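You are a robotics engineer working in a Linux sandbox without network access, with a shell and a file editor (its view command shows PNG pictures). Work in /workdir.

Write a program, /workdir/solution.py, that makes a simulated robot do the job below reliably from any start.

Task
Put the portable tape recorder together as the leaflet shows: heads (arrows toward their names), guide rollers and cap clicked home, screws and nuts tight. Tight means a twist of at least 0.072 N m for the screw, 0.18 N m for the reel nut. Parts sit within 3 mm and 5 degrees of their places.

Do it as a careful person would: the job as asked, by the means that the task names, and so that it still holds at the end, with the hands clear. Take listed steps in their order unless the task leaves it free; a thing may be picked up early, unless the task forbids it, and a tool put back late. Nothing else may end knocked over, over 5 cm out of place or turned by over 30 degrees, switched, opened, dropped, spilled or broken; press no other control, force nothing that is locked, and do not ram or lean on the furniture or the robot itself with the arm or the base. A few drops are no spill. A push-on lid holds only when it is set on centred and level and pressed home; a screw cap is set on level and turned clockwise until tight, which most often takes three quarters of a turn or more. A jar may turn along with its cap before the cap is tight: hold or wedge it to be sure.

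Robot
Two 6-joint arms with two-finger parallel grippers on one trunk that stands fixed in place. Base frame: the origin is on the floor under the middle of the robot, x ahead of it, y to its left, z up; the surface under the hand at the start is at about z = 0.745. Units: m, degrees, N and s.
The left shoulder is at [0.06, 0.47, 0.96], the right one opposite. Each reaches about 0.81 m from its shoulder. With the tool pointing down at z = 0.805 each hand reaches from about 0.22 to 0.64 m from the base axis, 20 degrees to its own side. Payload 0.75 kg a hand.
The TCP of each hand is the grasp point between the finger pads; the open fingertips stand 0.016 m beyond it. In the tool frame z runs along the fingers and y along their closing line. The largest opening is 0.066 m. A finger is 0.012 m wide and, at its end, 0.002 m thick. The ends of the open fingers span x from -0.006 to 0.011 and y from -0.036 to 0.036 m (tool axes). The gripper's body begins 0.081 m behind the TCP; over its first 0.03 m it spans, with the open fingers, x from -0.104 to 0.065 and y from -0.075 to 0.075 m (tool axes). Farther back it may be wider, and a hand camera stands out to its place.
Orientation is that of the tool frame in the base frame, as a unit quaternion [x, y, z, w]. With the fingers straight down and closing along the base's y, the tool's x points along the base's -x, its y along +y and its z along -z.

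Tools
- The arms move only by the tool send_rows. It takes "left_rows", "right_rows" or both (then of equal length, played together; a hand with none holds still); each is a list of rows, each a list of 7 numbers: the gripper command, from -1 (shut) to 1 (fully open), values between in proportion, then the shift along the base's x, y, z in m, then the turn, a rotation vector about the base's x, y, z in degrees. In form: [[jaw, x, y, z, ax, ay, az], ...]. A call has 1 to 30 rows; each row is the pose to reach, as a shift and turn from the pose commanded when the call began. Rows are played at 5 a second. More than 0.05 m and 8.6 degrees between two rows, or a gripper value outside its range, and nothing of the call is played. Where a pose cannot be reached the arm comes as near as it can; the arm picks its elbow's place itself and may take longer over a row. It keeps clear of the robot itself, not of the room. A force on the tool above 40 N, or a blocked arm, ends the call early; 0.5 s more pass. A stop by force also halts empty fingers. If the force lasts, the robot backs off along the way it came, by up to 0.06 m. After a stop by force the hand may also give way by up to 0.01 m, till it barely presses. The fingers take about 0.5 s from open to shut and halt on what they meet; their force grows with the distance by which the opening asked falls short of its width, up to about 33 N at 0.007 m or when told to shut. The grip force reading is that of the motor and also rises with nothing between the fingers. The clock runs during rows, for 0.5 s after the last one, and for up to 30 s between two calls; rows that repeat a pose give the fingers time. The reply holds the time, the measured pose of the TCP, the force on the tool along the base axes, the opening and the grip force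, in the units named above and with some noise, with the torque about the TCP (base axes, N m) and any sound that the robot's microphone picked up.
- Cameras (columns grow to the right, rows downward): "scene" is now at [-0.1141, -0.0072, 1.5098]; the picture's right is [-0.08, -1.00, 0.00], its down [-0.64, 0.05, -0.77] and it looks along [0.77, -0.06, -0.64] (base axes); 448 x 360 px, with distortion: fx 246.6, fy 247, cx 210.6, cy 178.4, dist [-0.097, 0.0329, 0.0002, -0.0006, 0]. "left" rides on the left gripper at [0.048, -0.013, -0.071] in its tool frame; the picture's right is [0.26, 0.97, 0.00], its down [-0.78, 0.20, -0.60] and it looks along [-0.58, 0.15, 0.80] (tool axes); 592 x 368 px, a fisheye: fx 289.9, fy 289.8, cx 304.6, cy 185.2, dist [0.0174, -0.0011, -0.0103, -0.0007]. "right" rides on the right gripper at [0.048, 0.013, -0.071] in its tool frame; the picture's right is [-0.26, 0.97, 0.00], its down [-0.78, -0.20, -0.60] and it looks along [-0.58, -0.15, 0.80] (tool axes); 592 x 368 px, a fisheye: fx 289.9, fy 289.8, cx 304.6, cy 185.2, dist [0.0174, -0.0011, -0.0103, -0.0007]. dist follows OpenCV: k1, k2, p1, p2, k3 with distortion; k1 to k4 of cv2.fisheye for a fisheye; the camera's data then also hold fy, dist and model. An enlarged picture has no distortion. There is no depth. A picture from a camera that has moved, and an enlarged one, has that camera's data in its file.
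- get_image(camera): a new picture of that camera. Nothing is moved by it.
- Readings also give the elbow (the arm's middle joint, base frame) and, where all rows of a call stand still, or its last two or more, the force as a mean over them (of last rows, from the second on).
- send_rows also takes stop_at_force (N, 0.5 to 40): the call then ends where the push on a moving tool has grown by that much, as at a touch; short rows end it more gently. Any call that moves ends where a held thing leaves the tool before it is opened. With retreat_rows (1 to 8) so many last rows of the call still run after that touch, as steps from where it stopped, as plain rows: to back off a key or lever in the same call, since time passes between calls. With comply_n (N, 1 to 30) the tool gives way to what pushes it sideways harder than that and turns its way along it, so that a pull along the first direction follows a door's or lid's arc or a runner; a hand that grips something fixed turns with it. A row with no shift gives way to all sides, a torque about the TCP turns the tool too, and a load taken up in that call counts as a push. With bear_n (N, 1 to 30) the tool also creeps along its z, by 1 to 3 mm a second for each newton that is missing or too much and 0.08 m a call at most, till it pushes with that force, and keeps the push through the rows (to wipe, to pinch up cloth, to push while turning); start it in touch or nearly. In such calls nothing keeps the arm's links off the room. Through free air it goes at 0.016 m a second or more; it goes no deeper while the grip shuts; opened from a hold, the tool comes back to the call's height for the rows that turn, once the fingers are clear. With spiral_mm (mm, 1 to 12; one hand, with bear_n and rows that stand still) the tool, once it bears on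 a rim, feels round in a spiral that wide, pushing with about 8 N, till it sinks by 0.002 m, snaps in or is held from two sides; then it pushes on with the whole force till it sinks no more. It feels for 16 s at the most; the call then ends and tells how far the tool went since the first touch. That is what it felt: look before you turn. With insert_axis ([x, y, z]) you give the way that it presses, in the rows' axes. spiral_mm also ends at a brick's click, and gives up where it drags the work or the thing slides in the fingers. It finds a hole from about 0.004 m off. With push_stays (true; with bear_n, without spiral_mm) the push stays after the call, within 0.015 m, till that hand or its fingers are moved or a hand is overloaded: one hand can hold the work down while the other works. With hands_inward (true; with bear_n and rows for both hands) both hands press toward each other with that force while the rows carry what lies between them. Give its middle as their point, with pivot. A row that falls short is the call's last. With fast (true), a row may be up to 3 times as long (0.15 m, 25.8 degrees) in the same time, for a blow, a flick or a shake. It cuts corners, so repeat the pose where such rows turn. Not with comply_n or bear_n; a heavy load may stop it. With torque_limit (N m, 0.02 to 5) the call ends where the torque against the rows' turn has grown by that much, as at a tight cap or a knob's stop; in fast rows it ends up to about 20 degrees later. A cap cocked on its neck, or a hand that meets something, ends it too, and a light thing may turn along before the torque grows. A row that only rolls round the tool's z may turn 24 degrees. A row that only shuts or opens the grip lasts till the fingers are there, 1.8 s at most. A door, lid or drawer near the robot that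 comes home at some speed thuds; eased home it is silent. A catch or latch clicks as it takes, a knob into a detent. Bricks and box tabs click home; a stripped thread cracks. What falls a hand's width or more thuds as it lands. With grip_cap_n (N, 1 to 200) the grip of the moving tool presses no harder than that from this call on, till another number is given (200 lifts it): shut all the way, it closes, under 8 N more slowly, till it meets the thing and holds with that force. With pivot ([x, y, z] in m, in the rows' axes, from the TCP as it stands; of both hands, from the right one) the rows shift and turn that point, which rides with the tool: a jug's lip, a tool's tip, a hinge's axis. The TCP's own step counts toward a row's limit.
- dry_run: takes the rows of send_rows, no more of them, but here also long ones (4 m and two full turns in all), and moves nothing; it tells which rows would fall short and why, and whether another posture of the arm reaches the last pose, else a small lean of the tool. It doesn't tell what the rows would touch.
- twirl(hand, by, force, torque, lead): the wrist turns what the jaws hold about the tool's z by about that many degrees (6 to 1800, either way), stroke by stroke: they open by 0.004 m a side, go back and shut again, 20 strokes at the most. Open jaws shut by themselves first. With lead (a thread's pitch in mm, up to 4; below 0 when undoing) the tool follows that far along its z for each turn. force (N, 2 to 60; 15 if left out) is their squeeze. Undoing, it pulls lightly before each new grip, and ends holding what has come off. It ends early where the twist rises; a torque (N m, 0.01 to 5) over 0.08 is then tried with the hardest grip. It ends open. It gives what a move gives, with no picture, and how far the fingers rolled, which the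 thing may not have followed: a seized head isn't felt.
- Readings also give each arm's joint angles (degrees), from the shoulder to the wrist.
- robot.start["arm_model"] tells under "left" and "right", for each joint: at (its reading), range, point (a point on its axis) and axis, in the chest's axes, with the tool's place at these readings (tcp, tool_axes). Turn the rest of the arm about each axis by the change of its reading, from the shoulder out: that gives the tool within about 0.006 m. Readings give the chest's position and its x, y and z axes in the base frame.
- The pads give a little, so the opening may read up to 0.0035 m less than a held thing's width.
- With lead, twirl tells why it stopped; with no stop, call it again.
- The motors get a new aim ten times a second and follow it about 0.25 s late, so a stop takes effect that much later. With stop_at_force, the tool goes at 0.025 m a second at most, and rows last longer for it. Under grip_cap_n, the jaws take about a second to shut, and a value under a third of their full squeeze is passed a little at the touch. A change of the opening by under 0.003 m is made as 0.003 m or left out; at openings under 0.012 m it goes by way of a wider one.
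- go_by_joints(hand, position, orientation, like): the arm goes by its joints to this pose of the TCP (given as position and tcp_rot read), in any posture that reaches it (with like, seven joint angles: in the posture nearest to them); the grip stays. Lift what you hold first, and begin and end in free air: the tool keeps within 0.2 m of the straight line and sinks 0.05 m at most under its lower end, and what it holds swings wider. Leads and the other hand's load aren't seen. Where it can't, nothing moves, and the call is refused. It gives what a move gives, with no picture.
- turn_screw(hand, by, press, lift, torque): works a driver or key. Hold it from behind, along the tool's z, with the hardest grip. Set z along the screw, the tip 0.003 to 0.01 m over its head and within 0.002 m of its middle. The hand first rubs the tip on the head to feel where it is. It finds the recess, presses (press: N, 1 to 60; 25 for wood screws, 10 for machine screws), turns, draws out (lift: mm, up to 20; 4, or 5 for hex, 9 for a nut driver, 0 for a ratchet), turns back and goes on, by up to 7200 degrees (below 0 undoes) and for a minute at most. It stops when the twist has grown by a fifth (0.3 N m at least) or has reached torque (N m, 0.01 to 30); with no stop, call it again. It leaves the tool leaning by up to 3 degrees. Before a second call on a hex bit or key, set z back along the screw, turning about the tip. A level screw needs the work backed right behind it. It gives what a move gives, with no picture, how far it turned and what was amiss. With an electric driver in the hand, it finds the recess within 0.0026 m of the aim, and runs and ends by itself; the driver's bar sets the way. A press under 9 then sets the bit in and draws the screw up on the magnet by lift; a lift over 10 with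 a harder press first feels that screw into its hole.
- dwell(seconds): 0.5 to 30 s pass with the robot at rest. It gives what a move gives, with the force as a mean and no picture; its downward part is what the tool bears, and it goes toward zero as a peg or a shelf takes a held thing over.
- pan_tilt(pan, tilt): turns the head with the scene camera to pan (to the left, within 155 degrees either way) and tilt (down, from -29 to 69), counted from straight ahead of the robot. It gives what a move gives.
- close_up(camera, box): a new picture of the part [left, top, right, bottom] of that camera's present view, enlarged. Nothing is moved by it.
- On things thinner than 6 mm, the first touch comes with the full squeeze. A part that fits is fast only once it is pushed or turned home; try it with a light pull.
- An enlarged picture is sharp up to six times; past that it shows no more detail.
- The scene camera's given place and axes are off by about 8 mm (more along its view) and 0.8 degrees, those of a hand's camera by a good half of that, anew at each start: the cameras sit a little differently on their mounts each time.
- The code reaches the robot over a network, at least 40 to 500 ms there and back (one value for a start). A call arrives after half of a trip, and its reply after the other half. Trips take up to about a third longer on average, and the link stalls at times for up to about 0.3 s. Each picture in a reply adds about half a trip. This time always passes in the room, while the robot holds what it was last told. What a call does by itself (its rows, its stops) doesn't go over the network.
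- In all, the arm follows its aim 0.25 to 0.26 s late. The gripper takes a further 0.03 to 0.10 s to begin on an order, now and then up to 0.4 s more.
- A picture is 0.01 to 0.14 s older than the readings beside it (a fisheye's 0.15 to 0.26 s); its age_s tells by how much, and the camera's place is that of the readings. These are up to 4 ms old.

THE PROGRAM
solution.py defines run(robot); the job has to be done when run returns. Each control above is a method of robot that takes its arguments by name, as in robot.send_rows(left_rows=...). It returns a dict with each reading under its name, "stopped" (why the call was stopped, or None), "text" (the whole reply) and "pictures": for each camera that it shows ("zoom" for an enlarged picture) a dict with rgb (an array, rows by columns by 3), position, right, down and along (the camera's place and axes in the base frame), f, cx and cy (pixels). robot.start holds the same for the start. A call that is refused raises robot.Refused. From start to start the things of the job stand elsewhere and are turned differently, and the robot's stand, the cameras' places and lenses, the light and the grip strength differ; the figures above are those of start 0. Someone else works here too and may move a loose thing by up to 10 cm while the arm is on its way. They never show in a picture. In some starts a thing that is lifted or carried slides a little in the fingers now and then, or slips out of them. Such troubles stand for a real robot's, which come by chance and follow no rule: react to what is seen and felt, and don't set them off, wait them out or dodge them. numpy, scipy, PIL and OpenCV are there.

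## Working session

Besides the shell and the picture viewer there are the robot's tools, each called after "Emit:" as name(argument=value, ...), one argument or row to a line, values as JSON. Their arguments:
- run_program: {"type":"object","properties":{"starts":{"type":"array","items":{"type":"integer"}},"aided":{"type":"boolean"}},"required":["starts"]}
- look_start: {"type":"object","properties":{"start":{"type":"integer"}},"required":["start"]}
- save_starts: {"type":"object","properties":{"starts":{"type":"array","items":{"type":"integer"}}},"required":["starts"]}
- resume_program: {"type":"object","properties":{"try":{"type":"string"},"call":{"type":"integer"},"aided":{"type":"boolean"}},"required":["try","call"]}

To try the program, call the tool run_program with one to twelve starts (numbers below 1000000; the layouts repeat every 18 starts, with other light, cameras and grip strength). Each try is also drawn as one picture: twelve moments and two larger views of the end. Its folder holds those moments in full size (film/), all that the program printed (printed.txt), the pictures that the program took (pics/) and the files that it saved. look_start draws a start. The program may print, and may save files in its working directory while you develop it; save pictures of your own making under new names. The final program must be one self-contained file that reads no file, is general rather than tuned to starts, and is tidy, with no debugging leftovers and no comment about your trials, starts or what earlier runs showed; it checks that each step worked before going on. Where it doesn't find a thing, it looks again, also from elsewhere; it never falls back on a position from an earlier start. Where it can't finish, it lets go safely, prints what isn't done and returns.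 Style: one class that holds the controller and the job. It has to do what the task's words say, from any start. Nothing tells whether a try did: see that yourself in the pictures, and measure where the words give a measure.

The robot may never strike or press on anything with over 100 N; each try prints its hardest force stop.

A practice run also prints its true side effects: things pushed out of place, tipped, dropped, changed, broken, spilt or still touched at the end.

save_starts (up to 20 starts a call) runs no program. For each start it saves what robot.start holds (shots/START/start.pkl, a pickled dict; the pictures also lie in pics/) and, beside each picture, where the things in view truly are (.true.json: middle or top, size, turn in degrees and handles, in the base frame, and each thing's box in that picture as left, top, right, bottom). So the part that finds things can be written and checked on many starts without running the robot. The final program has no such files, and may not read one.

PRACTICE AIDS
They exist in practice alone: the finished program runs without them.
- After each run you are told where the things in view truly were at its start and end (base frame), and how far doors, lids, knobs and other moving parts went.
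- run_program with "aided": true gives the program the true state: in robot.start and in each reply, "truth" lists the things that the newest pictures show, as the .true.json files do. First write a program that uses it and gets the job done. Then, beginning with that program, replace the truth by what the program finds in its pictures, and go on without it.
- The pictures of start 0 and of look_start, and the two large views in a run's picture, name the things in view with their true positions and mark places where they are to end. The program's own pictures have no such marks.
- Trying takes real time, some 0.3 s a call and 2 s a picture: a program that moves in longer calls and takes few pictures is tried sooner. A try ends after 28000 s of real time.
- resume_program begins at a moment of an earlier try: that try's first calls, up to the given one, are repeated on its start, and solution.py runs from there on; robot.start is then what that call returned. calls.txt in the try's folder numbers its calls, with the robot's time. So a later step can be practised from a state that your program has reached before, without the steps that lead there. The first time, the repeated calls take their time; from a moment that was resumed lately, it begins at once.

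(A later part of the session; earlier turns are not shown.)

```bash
    profile[3:3] = [(12.5, 2.1), (10.4, 2.8), (10.4, 15.2), (12.5, 15.9)]
    return (lathe(profile + bore(3.2, 18))
            + core(12.5, 0.9, 2, "white") + core(10.4, 1, 17, "white") + core(12.5, 16, 17.1, "white"))


def recorder_shape():
    """In the recorder's frame: the middle of the deck, x to the right and y to the back."""
    shape = mark(oblong(-148, 148, -103, 103), 0, "deck")
    shape += lump(np.vstack([level(oblong(-150, 150, -105, 105), z) for z in (-69.5, -2.5)]
                            + [level(oblong(-148, 148, -103, 103), 0)]), "dark")
    shape += lump(np.vstack([level(oblong(-50, 115, -117, -105), z) for z in (-46, -22)]))
    shape += prism(oblong(-89, 53, -73, -47), 0, 8, "dark")
    for side in (-1, 1):
        shape += lathe([(3.9, 0), (3.9, 23.5), (0, 23.5)], 72 * side, 42) + core(3.9, 0, 23.4, None, 72 * side, 42)
        shape += pin(2.6, 23.5, 36.5, 72 * side, 42) + pin(2.92, 0, 17.3, 126 * side, -50)
        shape += mark(disc(2.87, 140.4 * side, 95), 0) + mark(disc(2.87, 140.4 * side, -95), 0)
    shape += pin(2.92, 0, 22, 85, -57) + pin(2.92, 0, 24, 85, -81)
    for x in (-52, -18, 16):
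        shape += mark(disc(4.07, x, -60), 8)
    for x in (-82, 46):
        shape += lathe([(6.5, 8), (6.5, 30.7), (0, 30.7)], x, -60) + core(6.5, 8, 30.6, None, x, -60)
        shape += mark(disc(2.45, x, -60), 30.7)
    for x0, x1 in ((-69, -35), (-35, -1.4), (-1.4, 33)):
        shape += mark(oblong(x0, x1, -91.6, -82.1), 0)
    return shape


def finger_rings(gap, side, z, margin=0.0):
    """A finger's cross-section (mm) at a height z of the tool frame; its tip is at z = 16."""
    back = 16 - z
    inner, outer = gap / 2 + 0.094 * back - margin, gap / 2 + 1.57 + 0.443 * back + margin
    return oblong(-2.08 - 0.358 * back - margin, 7.9 + 0.19 * back + margin, *sorted((side * inner, side * outer)))


def fingers_shape(gap, length=38, margin=0.0):
    return [each for side in (-1, 1) for each in loft(
        level(finger_rings(gap, side, 16 - length, margin), 16 - length),
        level(finger_rings(gap, side, 16, margin), 16 + margin), rims=(False, True), creases=False)]


def hand_points(gap):
    """Points all over the hand in the tool frame: those near the fingertips, and the rest."""
    def rim(ring, z, count):
        return np.vstack([level(np.linspace(a, b, count, endpoint=False), z) for a, b in zip(ring, np.roll(ring, -1, 0))])

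    tips = [rim(finger_rings(gap, side, z), z, 2 + (z < 10)) for side in (-1, 1) for z in (16, 12, 8, 3, -3, -10)]
    rest = [rim(finger_rings(gap, side, z), z, 3) for side in (-1, 1) for z in (-20, -32, -44, -56)]
    rest += [rim(oblong(-20, 20, -75, 75), z, 8) for z in (-81, -100)]
    rest += [rim(oblong(46, 65, -22, 22), z, 3) for z in (-73, -92)]
    rest += [rim(oblong(x - 10, x, -22, 22), z, 3) for x, z in ((-95, -96), (-75, -104), (-55, -113), (-104, -117))]
    rest += [rim(oblong(-32, 32, -32, 32), z, 2) for z in (-130, -170, -210)]
    return np.vstack(tips), np.vstack(rest)


# ---------------------------------------------------------------- parts
# A part's frame lies on its axis with z up as it is fitted. It is gripped across `width` at the height `grip`, leads
# with the end at `lead`, and looks the same to the fingers at `spins` turns about its axis.

def kind(shape, width, grip, spins=36, lead=0, lying=None, flips=False, offset=0, scale=None):
    corners = corners_of(shape)
    middle = (corners[:, 2].min() + corners[:, 2].max()) / 2
    rests = [] if lead or lying == 81 else [np.eye(4)]
    if lying:
        rests += [turn("y", lying) @ turn("z", side) for side in ((0, 180) if lead else (0,))]
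    if flips:
        rests.append(turn("y", 180))
    rests = [shift(z=-carry(rest, corners - (0, 0, middle))[:, 2].min() / MM) @ rest @ shift(z=-middle / MM) for rest in rests]
    radius = np.linalg.norm(corners - (0, 0, middle), axis=1).max()
    return SimpleNamespace(shape=shape, width=width, grip=grip, spins=spins, lead=lead, rests=rests, offset=offset,
                           middle=np.array([0, 0, middle]), radius=radius, scale=scale or radius / MM)


KINDS = {
    "erase head": kind(head_shape("dark"), 18, 11, 4, -8, 90, True),
    "record head": kind(head_shape("silver"), 18, 11, 4, -8, 90, True),
    "playback head": kind(head_shape("gold"), 18, 11, 4, -8, 90, True),
    "head cover": kind(cover_shape(), 33, 29, 1, scale=35),
    "screw": kind(lathe([(0, 0), (1.65, 0), (2.5, 0.85), (2.5, 15), (4.5, 15), (4.5, 19.5), (4, 20), (0, 20)])
                  + core(2.5, 0.3, 15, "steel") + core(4.5, 15, 19.6, "steel"), 9, 17.5, lying=81, flips=True, scale=7),
    "capstan sleeve": kind(lathe(barrel(7, 0, 20) + bore(3.3, 20)) + core(7, 0.5, 19.1, "gold")
                           + mark(disc(3.3), 19.2, "dark"), 14, 13, lying=90),
    "pinch roller": kind(lathe(barrel(14, 1, 15) + [(7.5, 15), (7.5, 15.2), (6.7, 16)] + bore(3.3, 16))
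                         + core(14, 1.5, 14.3, "dark") + core(7.5, 0, 15.1) + mark(disc(7.5), 15.2, "gold")
                         + mark(disc(3.3), 15.2, "dark"), 28, 10, lying=90),
    "roller cap": kind(lathe(barrel(9, 0, 12) + [(0, 12)]) + core(9, 0.5, 11.3, "blue"), 18, 7.5, lying=90, flips=True),
    "guide roller": kind(guide_shape(), 25, 13, lying=90),
    "reel table": kind(lathe(barrel(27, 0, 14) + bore(4.3, 14)) + core(27, 0.5, 13.1, "dark"), 54, 9),
    "empty reel": kind(reel_shape(), 41.5, 8, 3, offset=42.75),
    "reel nut": kind(lathe([(0, 5), (13.1, 5), (13.1, 15), (3.27, 15), (3.27, 10)]) + core(13.1, 5, 14.8, "red")
                     + core(7, 0, 5, "red"), 26.5, 11, lying=90, flips=True),
}
CLUTTER = {
    "block": kind(prism(oblong(-100, 100, -18, 18), 0, 10, "gold"), 0, 0, 1, scale=35),
    "screwdriver": kind(placed(core(15, 75, 90, "red") + core(16, 15, 75, "dark") + core(14, -10, 15, "red")
                               + core(3, -115, -10, "steel"), turn("y", 90)), 0, 0, 1, scale=30),
}
RECORDER = kind(recorder_shape(), 0, 0, 1, scale=120)


def seat(name, x, y, z, mouth, task):
    """A part's place in the recorder's frame, and the height at which it meets its pin or hole."""
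    return SimpleNamespace(name=name, pose=shift(x, y, z), mouth=mouth, task=task)


LEAFLET = [
    seat("erase head", -52, -60, 8, 8, "click"), seat("record head", -18, -60, 8, 8, "click"),
    seat("playback head", 16, -60, 8, 8, "click"), seat("head cover", -18, -60, 0, 31, "set"),
    seat("screw", -82, -60, 19, 34, "screw"), seat("screw", 46, -60, 19, 34, "screw"),
    seat("capstan sleeve", 85, -57, 0, 22, "set"), seat("pinch roller", 85, -81, 0, 24, "set"),
    seat("roller cap", 85, -81, 16, 24, "click"),
    seat("guide roller", -126, -50, 0, 17.3, "click"), seat("guide roller", 126, -50, 0, 17.3, "click"),
    seat("reel table", -72, 42, 0, 36.5, "set"), seat("reel table", 72, 42, 0, 36.5, "set"),
    seat("empty reel", -72, 42, 14, 36.5, "set"), seat("empty reel", 72, 42, 14, 36.5, "set"),
    seat("reel nut", -72, 42, 25, 36.5, "screw"), seat("reel nut", 72, 42, 25, 36.5, "screw"),
]
E
cat > c_vision.py <<'E'


# ---------------------------------------------------------------- fitting shapes to edges
# A view is a pinhole picture with the camera's pose, and with screens: shapes in the world that hide things from it.

def make_view(picture, pose, screens=()):
    return SimpleNamespace(rgb=picture["rgb"], f=picture["f"], centre=np.array([picture["cx"], picture["cy"]]),
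                           size=np.array(picture["rgb"].shape[1::-1]), pose=pose, screens=list(screens), maps={})


def camera_pose(picture):
    u, _, v = np.linalg.svd(np.array([picture["right"], picture["down"], picture["along"]], float).T)
    return frame(u @ v, picture["position"])


def project(view, points):
    """Pixels of points in the camera's frame."""
    return points[..., :2] / np.maximum(points[..., 2:], 1e-3) * view.f + view.centre


def pixels(view, points):
    """Pixels of points in the world."""
    return project(view, carry(inv(view.pose), points))


def ground(view, pixel, height):
    """Where the rays through pixels meet a level plane."""
    flat = (np.asarray(pixel, float) - view.centre) / view.f
    ray = np.concatenate([flat, np.ones_like(flat[..., :1])], -1) @ view.pose[:3, :3].T
    return view.pose[:3, 3] + ray * (height - view.pose[2, 3]) / np.minimum(ray[..., 2:], -1e-3)


def hidden(points, eye, shape):
    gone, rays = np.zeros(len(points), bool), points - eye
    length = np.linalg.norm(rays, axis=1)
    for body in lumps(shape):
        middle = body.points.mean(0)
        miss = (middle - eye) @ (middle - eye) - (rays @ (middle - eye) / length) ** 2
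        near = np.flatnonzero(~gone & (miss < ((body.points - middle) ** 2).sum(1).max()))
        if len(near):
            rate = rays[near] @ body.planes[:, :3].T
            share = -(body.planes[:, 3] + 1.5e-4 + body.planes[:, :3] @ eye) / np.where(abs(rate) < 1e-12, 1e-12, rate)
            gone[near] = np.where(rate < 0, share, 0).max(1) < np.where(rate >= 0, share, 1).min(1).clip(max=1)
    return gone


def outline(view, shape, pose, step=5, most=500):
    """Evenly spaced points on a shape's visible edges and their directions, in the shape's frame."""
    edges, local = np.vstack([each.edges for each in shape]), inv(view.pose) @ pose
    eye = inv(local)[:3, 3]
    first, second = (((eye - edges[:, :3]) * edges[:, i:i + 3]).sum(1) > 0 for i in (6, 9))
    edges = edges[np.where(edges[:, 12] > 0, first | second, first != second)]
    run = edges[:, 3:6] - edges[:, :3]
    cuts = np.ceil(np.linalg.norm(run, axis=1) / (4 * MM)).astype(int).clip(1)
    edge = np.repeat(np.arange(len(edges)), cuts)
    run = (run / cuts[:, None])[edge]
    start = edges[edge, :3] + run * (np.arange(len(edge)) - np.repeat(np.cumsum(cuts) - cuts, cuts))[:, None]
    ends = carry(local, start), carry(local, start + run)
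    a, b = (project(view, end) for end in ends)
    shown = (np.minimum(ends[0][:, 2], ends[1][:, 2]) > 0.015) & (abs(a + b - view.size) < view.size + 40).all(1)
    length = np.linalg.norm(b - a, axis=1) * shown
    total = np.cumsum(length)
    if length.sum() < step:
        return np.zeros((0, 3)), np.zeros((0, 3))
    step = max(step, total[-1] / most)
    marks = np.arange(step / 2, total[-1], step)
    at = np.searchsorted(total, marks)
    points = start[at] + run[at] * (1 - (total[at] - marks) / length[at])[:, None]
    seen = (abs(2 * project(view, carry(local, points)) - view.size) < view.size - 8).all(1)
    seen[seen] = ~hidden(points[seen], eye, shape)
    seen[seen] = ~hidden(carry(pose, points[seen]), view.pose[:3, 3], view.screens)
    return points[seen], unit(run[at][seen])


def tones(view):
    if "tones" not in view.maps:
        view.maps["tones"] = cv2.GaussianBlur(np.sqrt(view.rgb.astype(np.float32) + 6) * 12, (0, 0), 0.8)
    return view.maps["tones"]


def across(view, local, points, directions):
    """The pixels of edge points and the edges' normals in the picture."""
    spots = project(view, carry(local, points))
    along = unit(project(view, carry(local, points + 1e-4 * directions)) - spots)
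    return spots, np.c_[-along[:, 1], along[:, 0]]


def slopes(view, local, points, normals):
    """How far (px) each point moves along its normal for a step of the shape."""
    seen = carry(local, points)
    gain = np.c_[normals, -(normals * seen[:, :2]).sum(1) / seen[:, 2]] * (view.f / seen[:, 2:]) @ local[:3, :3]
    return np.c_[gain, np.cross(points, gain)]


def probe(view, spots, normals, reach):
    """The strongest edges along each normal: their offsets (px) and strengths (0 to 1)."""
    steps, along, profiles = np.arange(-reach - 2, reach + 3, dtype=np.float32), normals[:, ::-1] * (1, -1), []
    for aside in (-2, 0, 2):
        grid = ((spots + aside * along)[:, None] + steps[:, None] * normals[:, None]).astype(np.float32)
        profiles.append(cv2.remap(tones(view), grid, None, cv2.INTER_LINEAR, borderMode=cv2.BORDER_REPLICATE))
    mean = sum(profiles) / 3
    rise = np.sqrt(((mean[:, 2:] - mean[:, :-2]) ** 2).mean(2)) / 2
    skew = np.sqrt(((profiles[2] - profiles[0])[:, 2:-2] ** 2).mean(2)) / 4
    before, here, after = rise[:, :-2], rise[:, 1:-1], rise[:, 2:]
    offsets = steps[2:-2] + (0.5 * (before - after) / np.minimum(before - 2 * here + after, -1e-6)).clip(-1, 1)
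    strength = np.maximum(here - 1.5 * skew - 0.4, 0) * ((here > before) & (here >= after))
    best = np.argsort(-strength, 1)[:, :6]
    return np.take_along_axis(offsets, best, 1), np.take_along_axis(strength / (strength + 2), best, 1)


def refine(view, shape, pose, prior, trust, reaches):
    """Pulls a shape's edges onto the picture's. Its score is the share of them that the picture bears out."""
    for reach in reaches:
        points, directions = outline(view, shape, pose, 4)
        if len(points) < 8:
            return SimpleNamespace(pose=pose, score=0.0, information=np.zeros((6, 6)), points=0)
        local = inv(view.pose) @ pose
        spots, normals = across(view, local, points, directions)
        offsets, strength = probe(view, spots, normals, reach)
        gain, step, home = slopes(view, local, points, normals), np.zeros(6), apart(pose, prior)
        rows = np.arange(len(points))
        for blur in np.geomspace(reach * 0.6, max(reach * 0.15, 0.8), 7):
            miss = offsets - (gain @ step)[:, None]
            likely = strength * np.exp(-0.5 * (miss / blur) ** 2)
            best = likely.argmax(1)
            weight = likely[rows, best] / (likely[rows, best] + 0.15) / max(blur, 1.5) ** 2 / 2
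            information = gain.T @ (gain * weight[:, None])
            step = step + np.linalg.solve(information + trust, gain.T @ (weight * miss[rows, best]) + trust @ (home - step))
        pose = nudged(pose, step)
    support = np.minimum(strength / 0.4, 1) * np.exp(-0.5 * ((offsets - (gain @ step)[:, None]) / 1.3) ** 2)
    return SimpleNamespace(pose=pose, score=support.max(1).mean(), information=information, points=len(points))


def edge_distances(view):
    """For eight directions, each half-size pixel's distance (px) from the nearest edge of that direction."""
    if "distances" not in view.maps:
        small = cv2.resize(tones(view), None, fx=0.5, fy=0.5, interpolation=cv2.INTER_AREA)
        gx, gy = cv2.Sobel(small, cv2.CV_32F, 1, 0), cv2.Sobel(small, cv2.CV_32F, 0, 1)
        channel = (gx * gx + gy * gy).argmax(2)[..., None]
        gx, gy = (np.take_along_axis(g, channel, 2)[..., 0] for g in (gx, gy))
        edges = cv2.Canny((gx * 4).astype(np.int16), (gy * 4).astype(np.int16), 45, 90, L2gradient=True) > 0
        sector = np.arctan2(gy, gx) * 8 / np.pi
        view.maps["distances"] = 2 * np.stack([
            cv2.distanceTransform(np.uint8(~edges | (abs(wrapped(sector - k, 8)) > 0.9)), cv2.DIST_L2, 3) for k in range(8)])
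    return view.maps["distances"]


def seek(view, shape, pose, covariance, keep):
    """A few likely poses around a guess, by a random search that matches the directions of edges."""
    points, directions = outline(view, shape, pose, 4, 160)
    if len(points) < 8:
        return []
    local, distances, chance = inv(view.pose) @ pose, edge_distances(view), np.random.default_rng(0)
    spots, normals = across(view, local, points, directions)
    sector = np.round(np.arctan2(normals[:, 1], normals[:, 0]) * 8 / np.pi).astype(int) % 8
    root = np.linalg.cholesky(covariance + 1e-14 * np.eye(6))
    gain = np.vstack([slopes(view, local, points, np.tile(axis, (len(points), 1))) @ root for axis in np.eye(2)])
    sway, modes = np.linalg.eigh(gain.T @ gain / len(points))
    root, sway = root @ modes, np.sqrt(np.maximum(sway, 1e-9))

    def misfit(draws, cap):
        steps = draws @ root.T
        axes = local[:3, :3] @ Rotation.from_rotvec(steps[:, 3:]).as_matrix()
        moved = points.astype(np.float32) @ axes.transpose(0, 2, 1).astype(np.float32)
        cell = ((project(view, moved + carry(local, steps[:, None, :3])) + 0.5) / 2).astype(np.int32)
        inside = cell.clip(0, (distances.shape[2] - 1, distances.shape[1] - 1))
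        miss = np.minimum(distances[sector, inside[..., 1], inside[..., 0]] / cap, 1)
        return np.where((cell == inside).all(2), miss, 0.8).mean(1) + 0.004 * (draws ** 2).sum(1)

    cap = np.clip(sway.max() / 2, 3, max(0.3 * np.sqrt(spots.var(0).sum()), 4))
    draws = chance.standard_normal((1000 * keep, 6)) * np.where(sway > 0.7 * cap, 1.3, 0.4)
    for count in (24, 10, keep):
        best = []
        for draw in draws[np.argsort(misfit(draws, cap))[:400]]:
            if len(best) < count and all(np.linalg.norm((draw - other) * sway) > 0.7 * cap for other in best):
                best.append(draw)
        jog = chance.standard_normal((60 * len(best), 6)) * np.minimum(0.3 * cap / sway, 0.7)
        jog[::60] = 0
        draws, cap = np.repeat(best, 60, 0) + jog, max(0.6 * cap, 3)
    return [nudged(pose, root @ draw) for draw in best]


def fit(view, shape, guess, covariance, keep=4):
    """The pose of a shape near a guess whose uncertainty is given in the shape's own frame."""
    trust = np.linalg.inv(covariance + 1e-12 * np.eye(6))
    starts = [guess] + (seek(view, shape, guess, covariance, keep) if keep else [])
    trials = [refine(view, shape, start, guess, trust, (9, 4)) for start in starts]
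    steps = [apart(guess, trial.pose) for trial in trials]
    best = np.argmax([trial.score - 0.004 * step @ trust @ step for trial, step in zip(trials, steps)])
    return refine(view, shape, trials[best].pose, guess, trust, (4, 3))


# ---------------------------------------------------------------- finding things by their colours

def sigmoid(x):
    return 0.5 + 0.5 * np.tanh(x / 2)


def tints(view):
    """Each pixel's lightness, redness and blueness, on a log scale."""
    logs = np.log(cv2.GaussianBlur(view.rgb.astype(np.float32), (0, 0), 1) + 6)
    return np.dstack([logs.mean(2), logs[..., 0] - logs[..., 1], logs[..., 2] - logs[..., 1]])


def mat_tint(view):
    """The tint of the green mat, which all other colours are measured against."""
    tint = tints(view)[::4, ::4].reshape(-1, 3)
    green = tint[(tint[:, 1] < -0.02) & (tint[:, 2] < 0.08) & (tint[:, 1] + tint[:, 2] < -0.15) & (tint[:, 0] > 3.7)]
    return np.median(green if len(green) else tint, 0)


def add_paints(view, mat):
    """Gives the view a map (0 to 1) of how well each pixel agrees with each paint."""
    tint = tints(view) - mat.astype(np.float32)
    bare = np.float32((np.hypot(tint[..., 1], tint[..., 2]) < 0.07) & (abs(tint[..., 0]) < 0.6))[..., None]
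    small = cv2.resize(np.dstack([tint * bare, bare]), None, fx=1 / 8, fy=1 / 8, interpolation=cv2.INTER_AREA)
    around = cv2.resize(cv2.GaussianBlur(small, (0, 0), 6), tuple(view.size))
    light, red, blue = np.moveaxis(tint - around[..., :3] / (around[..., 3:] + 0.03), 2, 0)
    green = np.exp(-(np.hypot(red, blue) / 0.08) ** 2)
    grey = np.exp(-(np.hypot(red - 0.15, blue - 0.17) / 0.22) ** 4) * (1 - green)
    dim, bright = sigmoid((-0.3 - light) / 0.12), sigmoid((light - 0.3) / 0.1)
    yellow = sigmoid((red - blue - 0.3) / 0.06) * sigmoid((-blue - 0.4 * red + 0.05) / 0.06)
    paints = {
        "mat": green, "gap": np.maximum(green, 0.5), "white": grey * bright, "deck": grey * (1 - dim),
        "dark": np.maximum(grey * (0.45 + 0.55 * dim) * (1 - 0.7 * bright), 0.6 * dim * green),
        "steel": np.maximum(grey, 0.3 * green), "silver": np.maximum(grey * (1 - 0.7 * dim), 0.4 * green),
        "gold": np.maximum(yellow, 0.4 * grey * bright), "red": sigmoid((red - 0.45) / 0.07) * (1 - yellow),
        "blue": sigmoid((blue - red - 0.45) / 0.08)}
    covered = np.zeros(green.shape, np.uint8)
    for body in lumps(view.screens):
        cv2.fillConvexPoly(covered, cv2.convexHull(np.int32(pixels(view, body.points).clip(-9999, 9999))), 1)
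    view.paints = {name: np.where(covered, 0.45, paint).astype(np.float32) for name, paint in paints.items()}
    view.light = light


def stencils(view, shape, pose, corner, zoom, size):
    """The masks of a shape's paints in a patch of the picture, and of the bare mat around it."""
    local, names, labels = inv(view.pose) @ pose, ["mat"], np.zeros((size, size), np.uint8)
    eye = inv(local)[:3, 3]
    bodies = sorted(lumps(shape), key=lambda body: -np.linalg.norm(body.points.mean(0) - eye))
    patches = [each for each in shape if each.facing is not None and each.facing @ (eye - each.points[0]) > 0]
    on_top = [body for body in bodies if patches and body.points[:, 2].min() >= patches[0].points[0, 2] - 1e-6]
    for each in bodies + patches + on_top:
        if each.paint:
            names += [each.paint] * (each.paint not in names)
            spots = np.int32((project(view, carry(local, each.points)) - corner) * zoom * 16)
            cv2.fillPoly(labels, [cv2.convexHull(spots) if each.facing is None else spots], names.index(each.paint), shift=4)
    masks = {name: labels == i for i, name in enumerate(names)}
    masks["mat"] &= cv2.dilate(labels, cv2.getStructuringElement(cv2.MORPH_ELLIPSE, (7, 7))) > 0
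    weights = {name: mask.sum() ** 0.7 for name, mask in masks.items() if mask.any()}
    total = sum(weights.values())
    return {name: np.float32(masks[name] * (weight / total / masks[name].sum())) for name, weight in weights.items()}


def match(view, thing, poses, reach):
    """Slides each of some poses with one middle over the level within reach (m): the best colour score and pose of each."""
    middle = carry(poses[0], thing.middle)
    depth = carry(inv(view.pose), middle)[2]
    zoom = min(18 * depth / (view.f * thing.radius) * max(1, thing.radius / 0.04) ** 0.5, 1)
    half = int(1.35 * thing.radius * view.f / depth * zoom) + 5
    slide = int(np.ceil(reach * view.f / depth * zoom))
    corner, side = pixels(view, middle) - half / zoom, 2 * (half + slide) + 1
    warp = np.c_[zoom * np.eye(2), slide - zoom * corner]
    patches, found = {}, []
    for pose in poses:
        score = 0
        for name, stencil in stencils(view, thing.shape, pose, corner, zoom, 2 * half + 1).items():
            if name not in patches:
                patches[name] = cv2.warpAffine(view.paints[name], warp, (side, side), borderValue=0.3)
            score = score + cv2.matchTemplate(patches[name], stencil, cv2.TM_CCORR)
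        _, best, _, at = cv2.minMaxLoc(np.float32(np.atleast_2d(score)))
        there = ground(view, pixels(view, middle) + (np.array(at) - slide) / zoom, middle[2])
        found.append((best, frame(origin=there - middle) @ pose))
    return found


def find(view, thing, place, reach, doubt, keep=0):
    """The best account of a thing resting within reach of a place, whichever way it lies; doubt is in mm and degrees."""
    found = []
    for rest in thing.rests:
        round_view = thing.spins > 4 and abs(rest[2, 2]) > 0.9
        yaws = [0] if round_view else np.arange(0, 120 if thing.spins == 3 else 360, 15 if thing.radius < 0.07 else 6)
        odd = 0.06 * (rest is not thing.rests[0] and abs(rest[2, 2] - thing.rests[0][2, 2]) > 0.1)
        found += [(score - odd, odd, pose) for score, pose in match(view, thing, frame(origin=place) @ turn("z", yaws) @ rest, reach)]
    found.sort(key=lambda each: -each[0])
    results = []
    for score, odd, pose in found[:5]:
        if score > found[0][0] - 0.08:
            middle = frame(origin=carry(pose, thing.middle))
            result = fit(view, thing.shape, pose, seen_from(inv(pose) @ middle, spread(*doubt)), keep)
            result.colour = match(view, thing, [result.pose], 0)[0][0] - odd
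            results.append(result)
    return max(results, key=lambda result: result.colour + 0.6 * result.score)


def candidates(view, thing, height, allowed, count):
    """Places on a level where a blob of a thing's size and main paint stands out."""
    paint = view.paints[max(lumps(thing.shape), key=lambda body: bool(body.paint) * np.ptp(body.points, axis=0).sum()).paint
                        if thing is not RECORDER else "deck"]
    size = thing.scale * MM * view.f / np.linalg.norm(ground(view, view.size / 2, height) - view.pose[:3, 3])
    zoom = min(6 / size, 1)
    small = cv2.resize(paint * allowed, None, fx=zoom, fy=zoom, interpolation=cv2.INTER_AREA)
    whole = cv2.resize(paint, None, fx=zoom, fy=zoom, interpolation=cv2.INTER_AREA)
    contrast = cv2.GaussianBlur(small, (0, 0), 0.5 * size * zoom) - cv2.GaussianBlur(whole, (0, 0), 1.3 * size * zoom)
    places = []
    for _ in range(count):
        _, peak, _, at = cv2.minMaxLoc(contrast)
        if peak > 0.03:
            cv2.circle(contrast, at, int(1.5 * size * zoom), 0, -1)
            places.append(np.r_[ground(view, (np.array(at) + 0.5) / zoom, height + thing.rests[0][2, 3] + 5 * MM)[:2], height])
    return places


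def silhouette(view, shape, pose, margin=2):
    mask = np.zeros(view.size[::-1], np.uint8)
    for body in lumps(shape):
        cv2.fillConvexPoly(mask, cv2.convexHull(np.int32(pixels(view, carry(pose, body.points)))), 1)
    return cv2.dilate(mask, np.ones((2 * margin + 1,) * 2, np.uint8)) > 0


def stitch(tiles, f=1200):
    """One picture from enlargements that a resting camera took."""
    corners = np.array([(np.array([(0, 0), tile["rgb"].shape[1::-1]]) - (tile["cx"], tile["cy"])) * f / tile["f"] for tile in tiles])
    low, size = corners[:, 0].min(0), np.ptp(corners, axis=(0, 1)).astype(int)
    total = np.zeros((size[1], size[0], 4), np.float32)
    for tile, corner in zip(tiles, corners[:, 0]):
        weight = np.minimum.outer(*(np.minimum(np.arange(n), np.arange(n)[::-1]) for n in tile["rgb"].shape[:2]))
        weight = weight.clip(0.01, 20)[..., None]
        layer = np.dstack([tile["rgb"] * weight, weight]).astype(np.float32)
        total += cv2.warpAffine(layer, np.c_[np.eye(2) * f / tile["f"], corner - low], tuple(size))
    return dict(tiles[0], rgb=np.uint8(total[..., :3] / total[..., 3:].clip(1e-6)), f=f, cx=-low[0], cy=-low[1])


def table_mask(view):
    """The pixels of the table top, with what lies on it."""
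    bare = cv2.morphologyEx(np.uint8((view.paints["mat"] > 0.5) & (view.light > -0.6)), cv2.MORPH_OPEN, np.ones((9, 9), np.uint8))
    _, labels, stats, _ = cv2.connectedComponentsWithStats(bare)
    areas = stats[1:, cv2.CC_STAT_AREA]
    large = np.isin(labels, 1 + np.flatnonzero(areas > 0.1 * areas.max()))
    return cv2.fillConvexPoly(np.zeros_like(bare), cv2.convexHull(cv2.findNonZero(np.uint8(large))), 1) > 0


def find_recorder(view):
    places = candidates(view, RECORDER, TABLE, table_mask(view), 3)
    found = [find(view, RECORDER, place, 0.12, (8, 2), 4) for place in places]
    return max(found, key=lambda result: result.colour + result.score, default=None)


def find_things(view, wanted, height, allowed):
    """The likeliest poses for a list of kinds' names, large things first, with no two in the same place."""
    things, allowed, taken = {**KINDS, **CLUTTER}, allowed.copy(), []
    for large in (True, False):
        options = []
        for name in sorted(set(wanted)):
            thing = things[name]
            if (thing.radius > 0.025) == large:
                for place in candidates(view, thing, height, allowed, wanted.count(name) + (3 if large else 6)):
                    result = find(view, thing, place, 0.8 * thing.radius, (2, (0.7, 0.7, 6)))
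                    options.append((result.colour + 0.4 * result.score, name, result))
        for merit, name, result in sorted(options, key=lambda option: -option[0]):
            mask = silhouette(view, things[name].shape, result.pose)
            missing = wanted.count(name) > sum(other == name for other, _ in taken)
            if missing and merit > 0.68 and mask.any() and allowed[mask].mean() > 0.6:
                taken.append((name, result))
                allowed &= ~mask
    return taken, allowed
E
cd /workdir; cat > dev/build.py <<'E'
import glob
open('/workdir/dev/main.py','w').write(''.join(open(f).read() for f in sorted(glob.glob('/workdir/dev/src/*.py'))))
E
cat > dev/dbg.py <<'E'
import sys,pickle,time,glob,json; sys.path.insert(0,'/workdir/dev')
from main import *
import main
np.set_printoptions(precision=2,suppress=True,linewidth=200)
def sheet(ims,cols,name='/workdir/dev/m.png',size=None):
    if size: ims=[cv2.resize(i,size,interpolation=cv2.INTER_AREA) for i in ims]
    h=max(i.shape[0] for i in ims);w=max(i.shape[1] for i in ims);M=np.zeros((h*((len(ims)+cols-1)//cols),w*cols,3),np.uint8)
    for k,i in enumerate(ims): M[h*(k//cols):,w*(k%cols):][:i.shape[0],:i.shape[1]]=i
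    cv2.imwrite(name,M[...,::-1])
def draw(view,shape,pose,im=None,col=(255,0,0),r=12):
    im=(np.sqrt(view.rgb/255)*255).astype(np.uint8) if im is None else im
    p,_=outline(view,shape,pose,4,2000)
    for u in pixels(view,carry(pose,p)): cv2.circle(im,tuple(np.round(u*16).astype(int).tolist()),r,col,-1,cv2.LINE_AA,4)
    return im
def truth_of(s):
    th={}
    for f in glob.glob(f'/workdir/shots/{s%18}/pics/*.true.json'):
        d=json.load(open(f));d=d if isinstance(d,list) else d.get('things',d)
        for t in d: th[(t['name'],tuple(t['centre']))]=t
    return list(th.values())
E
cat > dev/t_surv.py <<'E'
from dbg import *
ims=[]
for s in map(int,sys.argv[1:]):
    L=pickle.load(open(f'runs/009_start{s}/log.pkl','rb'));pic=stitch([l['pic'] for l in L if l['tag']=='tile']);t0=time.time()
    v=make_view(pic,camera_pose(pic));add_paints(v,mat_tint(v));r=find_recorder(v);T=truth_of(s)
    t=[t for t in T if 'tape' in t['name']][0];R=frame(origin=[*t['centre'][:2],TABLE+DECK])@turn('z',t['yaw'])@shift(0,5.5)
    print(s,'rec',round(r.colour,2),round(r.score,2),apart(R,r.pose)*[1e3,1e3,1e3,57,57,57],round(time.time()-t0,1))
    v.pose=R@inv(r.pose)@v.pose;im=draw(v,RECORDER.shape,R)
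    found,left=find_things(v,[x.name for x in LEAFLET]+list(CLUTTER),TABLE,table_mask(v)&~silhouette(v,RECORDER.shape,R))
    out=[]
    for n,f in found:
        k={**KINDS,**CLUTTER}[n];c=carry(f.pose,k.middle);e=min([np.linalg.norm(c[:2]-t['centre'][:2])*1e3 for t in T if t['name']==n],default=-1)
        out.append(f"{''.join(w[:2] for w in n.split())}:{f.colour:.2f}/{f.score:.2f}/{e:.0f}");draw(v,k.shape,f.pose,im);cv2.putText(im,n[:6],tuple(np.int32(pixels(v,c)+(15,-15)).tolist()),0,.6,(255,255,0),2)
    print('  ',len(found),' '.join(out),round(time.time()-t0,1));ims.append(im)
sheet(ims[:2],1)
E
python3 dev/build.py; python3 dev/t_surv.py 1 4
```

```text
1 rec 0.76 0.81 [-13.32  -4.64 -32.22  -1.1    1.02   0.8 ] 6.8
   19 bl:0.92/0.90/-1 reta:0.82/0.87/1 emre:0.82/0.81/2 reta:0.75/0.88/4 heco:0.68/0.83/3 emre:0.76/0.02/172 sc:0.73/0.00/-1 renu:0.78/0.90/-1 renu:0.75/0.92/-1 roca:0.74/0.92/3 piro:0.76/0.79/3 plhe:0.77/0.72/2 casl:0.71/0.78/2 guro:0.66/0.82/3 guro:0.61/0.84/1 rehe:0.70/0.58/3 erhe:0.65/0.58/2 sc:0.58/0.33/382 sc:0.56/0.34/369 47.6
4 rec 0.82 0.8 [ 8.77  6.15  1.76 -0.44 -0.64  0.25] 5.8
   19 bl:0.84/0.93/-1 reta:0.83/0.91/2 reta:0.81/0.87/1 emre:0.79/0.83/3 heco:0.62/0.82/1 emre:0.74/0.03/149 sc:0.71/0.00/-1 roca:0.76/0.93/1 renu:0.74/0.93/3 renu:0.73/0.92/623 plhe:0.77/0.75/2 guro:0.69/0.85/1 erhe:0.72/0.74/1 casl:0.67/0.78/0 guro:0.55/0.86/3 sc:0.69/0.40/440 rehe:0.68/0.29/1004 sc:0.64/0.30/103 piro:0.49/0.60/643 46.6
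```

```bash
cd /workdir; ls; ls dev dev/src runs; cat dev/build.py; cat dev/src/a_geom.py
```

```text
dev
pics
runs
shots
solution.py
start0
dev:
__pycache__
ba.py
base.py
build.py
dbg.py
fing.pkl
m.png
m2.png
main.py
mont.py
recviews.pkl
recviews2.pkl
scenes.png
src
t_arm.py
t_col.py
t_fing.py
t_grip.py
t_mos.py
t_parts.py
t_rec.py
t_rec2.py
t_surv.py
vis.py

dev/src:
a_geom.py
b_shapes.py
c_vision.py

runs:
002_start1
003_start0
004_start0
005_start0
006_start0
006_start1
006_start2
007_start0
007_start18
007_start36
007_start54
008_start0
008_start18
008_start36
009_start0
009_start1
009_start18
009_start2
009_start3
009_start36
009_start4
009_start5
009_start6
009_start7
009_start8
009_start9
import glob
open('/workdir/dev/main.py','w').write(''.join(open(f).read() for f in sorted(glob.glob('/workdir/dev/src/*.py'))))
"""Assembles the portable tape recorder with two arms, guided by models fitted to the cameras' pictures.

Poses are 4 x 4 matrices in metres. Shapes are written in millimetres, angles in degrees; joint angles are radians.
"""
from types import SimpleNamespace

import cv2
import numpy as np
from scipy.spatial import ConvexHull
from scipy.spatial.transform import Rotation

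MM = 1e-3
TABLE = 0.745
DECK = 69.5 * MM
HANDS = ("left", "right")


# ---------------------------------------------------------------- poses

def frame(axes=np.eye(3), origin=(0, 0, 0)):
    pose = np.eye(4)
    pose[:3, :3], pose[:3, 3] = axes, origin
    return pose


def shift(x=0, y=0, z=0):
    """A translation in millimetres."""
    return frame(origin=np.array([x, y, z], float) * MM)


def turn(axis, degrees):
    """Rotations about "x", "y" or "z", one for each angle given."""
    angle = np.radians(degrees)
    i, j = {"x": (1, 2), "y": (2, 0), "z": (0, 1)}[axis]
    pose = np.broadcast_to(np.eye(4), np.shape(angle) + (4, 4)).copy()
    pose[..., i, i] = pose[..., j, j] = np.cos(angle)
    pose[..., j, i], pose[..., i, j] = np.sin(angle), -np.sin(angle)
    return pose


def inv(pose):
    return np.linalg.inv(pose)


def carry(pose, points):
    return np.asarray(points) @ pose[:3, :3].T + pose[:3, 3]


def unit(vectors):
    vectors = np.asarray(vectors, float)
    return vectors / np.maximum(np.linalg.norm(vectors, axis=-1, keepdims=True), 1e-12)


def rotvec(axes):
    return Rotation.from_matrix(axes).as_rotvec()


def nudged(pose, step):
    """The pose after a shift and a turn (six numbers) in its own frame."""
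    return pose @ frame(Rotation.from_rotvec(step[3:]).as_matrix(), step[:3])


def apart(pose, other):
    """The step that nudges one pose into the other."""
    between = inv(pose) @ other
    return np.r_[between[:3, 3], rotvec(between[:3, :3])]


def spread(millimetres, degrees):
    """The covariance of a step."""
    return np.diag(np.r_[np.ones(3) * millimetres * MM, np.radians(np.ones(3) * degrees)] ** 2)


def seen_from(pose, covariance):
    """A covariance of steps in one frame, restated in the frame in which that one has the given pose."""
    lever = np.zeros((6, 6))
    lever[:3, :3] = lever[3:, 3:] = pose[:3, :3]
    lever[:3, 3:] = np.cross(pose[:3, 3], pose[:3, :3].T).T
    return lever @ covariance @ lever.T


def yaw_of(pose):
    return np.degrees(np.arctan2(pose[..., 1, 0], pose[..., 0, 0]))


def tilt_of(pose):
    return np.degrees(np.arccos(np.clip(pose[..., 2, 2], -1, 1)))


def wrapped(degrees, period=360):
    return (degrees + period / 2) % period - period / 2


def righted(pose):
    """The pose with its z turned straight up the shortest way."""
    axis = unit(np.cross(pose[:3, 2], (0, 0, 1))) * np.radians(tilt_of(pose))
    return frame(Rotation.from_rotvec(axis).as_matrix() @ pose[:3, :3], pose[:3, 3])


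def swung(pose, centre, degrees):
    """The pose turned about the vertical through a point."""
    return frame(origin=centre) @ turn("z", degrees) @ frame(origin=-np.asarray(centre)) @ pose


def leaning(azimuth, tilt):
    """A tool that points down and leans toward the azimuth; with a positive tilt its camera is underneath."""
    return turn("z", azimuth) @ turn("y", 180 - np.asarray(tilt))


# ---------------------------------------------------------------- arms

SHOULDER = {"left": np.array([0.06, 0.47, 0.96]), "right": np.array([0.06, -0.47, 0.96])}
UPPER_ARM, FOREARM, WRIST = np.hypot(0.3, 0.06), 0.3, 0.1998
ELBOW_SET = np.arctan2(0.06, 0.3)


def tool_at(hand, joints):
    """Forward kinematics: waist, shoulder, elbow, forearm roll, wrist pitch, wrist roll."""
    waist, shoulder, elbow, roll, pitch, spin = np.degrees(joints).T
    base = turn("z", waist)
    upper = base @ turn("y", shoulder + np.degrees(ELBOW_SET))
    fore = base @ turn("y", shoulder + elbow)
    tool = fore @ turn("z", roll) @ turn("y", pitch) @ turn("z", spin)
    links = UPPER_ARM * upper[..., :3, 2] + FOREARM * fore[..., :3, 2] + WRIST * tool[..., :3, 2]
    tool[..., :3, 3] = SHOULDER[hand] + links
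    return tool


def wrist_of(hand, tool):
    return tool[..., :3, 3] - WRIST * tool[..., :3, 2] - SHOULDER[hand]


def joints_for(hand, tool):
    """Inverse kinematics with the elbow up; a pose too far away gets the stretched arm."""
    wrist = wrist_of(hand, tool)
    far = np.linalg.norm(wrist, axis=-1).clip(0.05, UPPER_ARM + FOREARM - 1e-5)
    waist = np.arctan2(wrist[..., 1], wrist[..., 0])
    slope = np.arctan2(np.hypot(wrist[..., 0], wrist[..., 1]), wrist[..., 2])
    upper = slope - np.arccos((UPPER_ARM ** 2 + far ** 2 - FOREARM ** 2) / (2 * UPPER_ARM * far))
    fore = slope + np.arccos((FOREARM ** 2 + far ** 2 - UPPER_ARM ** 2) / (2 * FOREARM * far))
    rest = turn("y", -np.degrees(fore)) @ turn("z", -np.degrees(waist)) @ tool
    return np.stack([waist, upper - ELBOW_SET, fore - upper + ELBOW_SET, np.arctan2(rest[..., 1, 2], rest[..., 0, 2]),
                     np.arccos(rest[..., 2, 2].clip(-1, 1)), np.arctan2(rest[..., 2, 1], -rest[..., 2, 0])], -1)


def ramp(value, easy, limit):
    """A cost that grows from 0 at the easy value to 1 at the limit and is infinite past it."""
    share = np.maximum((value - easy) / (limit - easy), 0)
    return np.where(share > 1, np.inf, share ** 2)


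def strain(hand, tool):
    """How awkward tool poses are for an arm; infinite where it cannot take them."""
    wrist = wrist_of(hand, tool)
    _, _, _, roll, pitch, spin = np.moveaxis(np.degrees(joints_for(hand, tool)), -1, 0)
    return (2 * ramp(np.linalg.norm(wrist, axis=-1), 0.55, 0.598) + ramp(np.hypot(wrist[..., 0], wrist[..., 1]), 0.28, 0.19)
            + ramp(wrist[..., 0], 0.1, 0.0) + ramp(abs(roll), 40, 150) + ramp(pitch, 40, 15) + ramp(pitch, 90, 106)
            + ramp(abs(spin), 60, 166) / 2)
```

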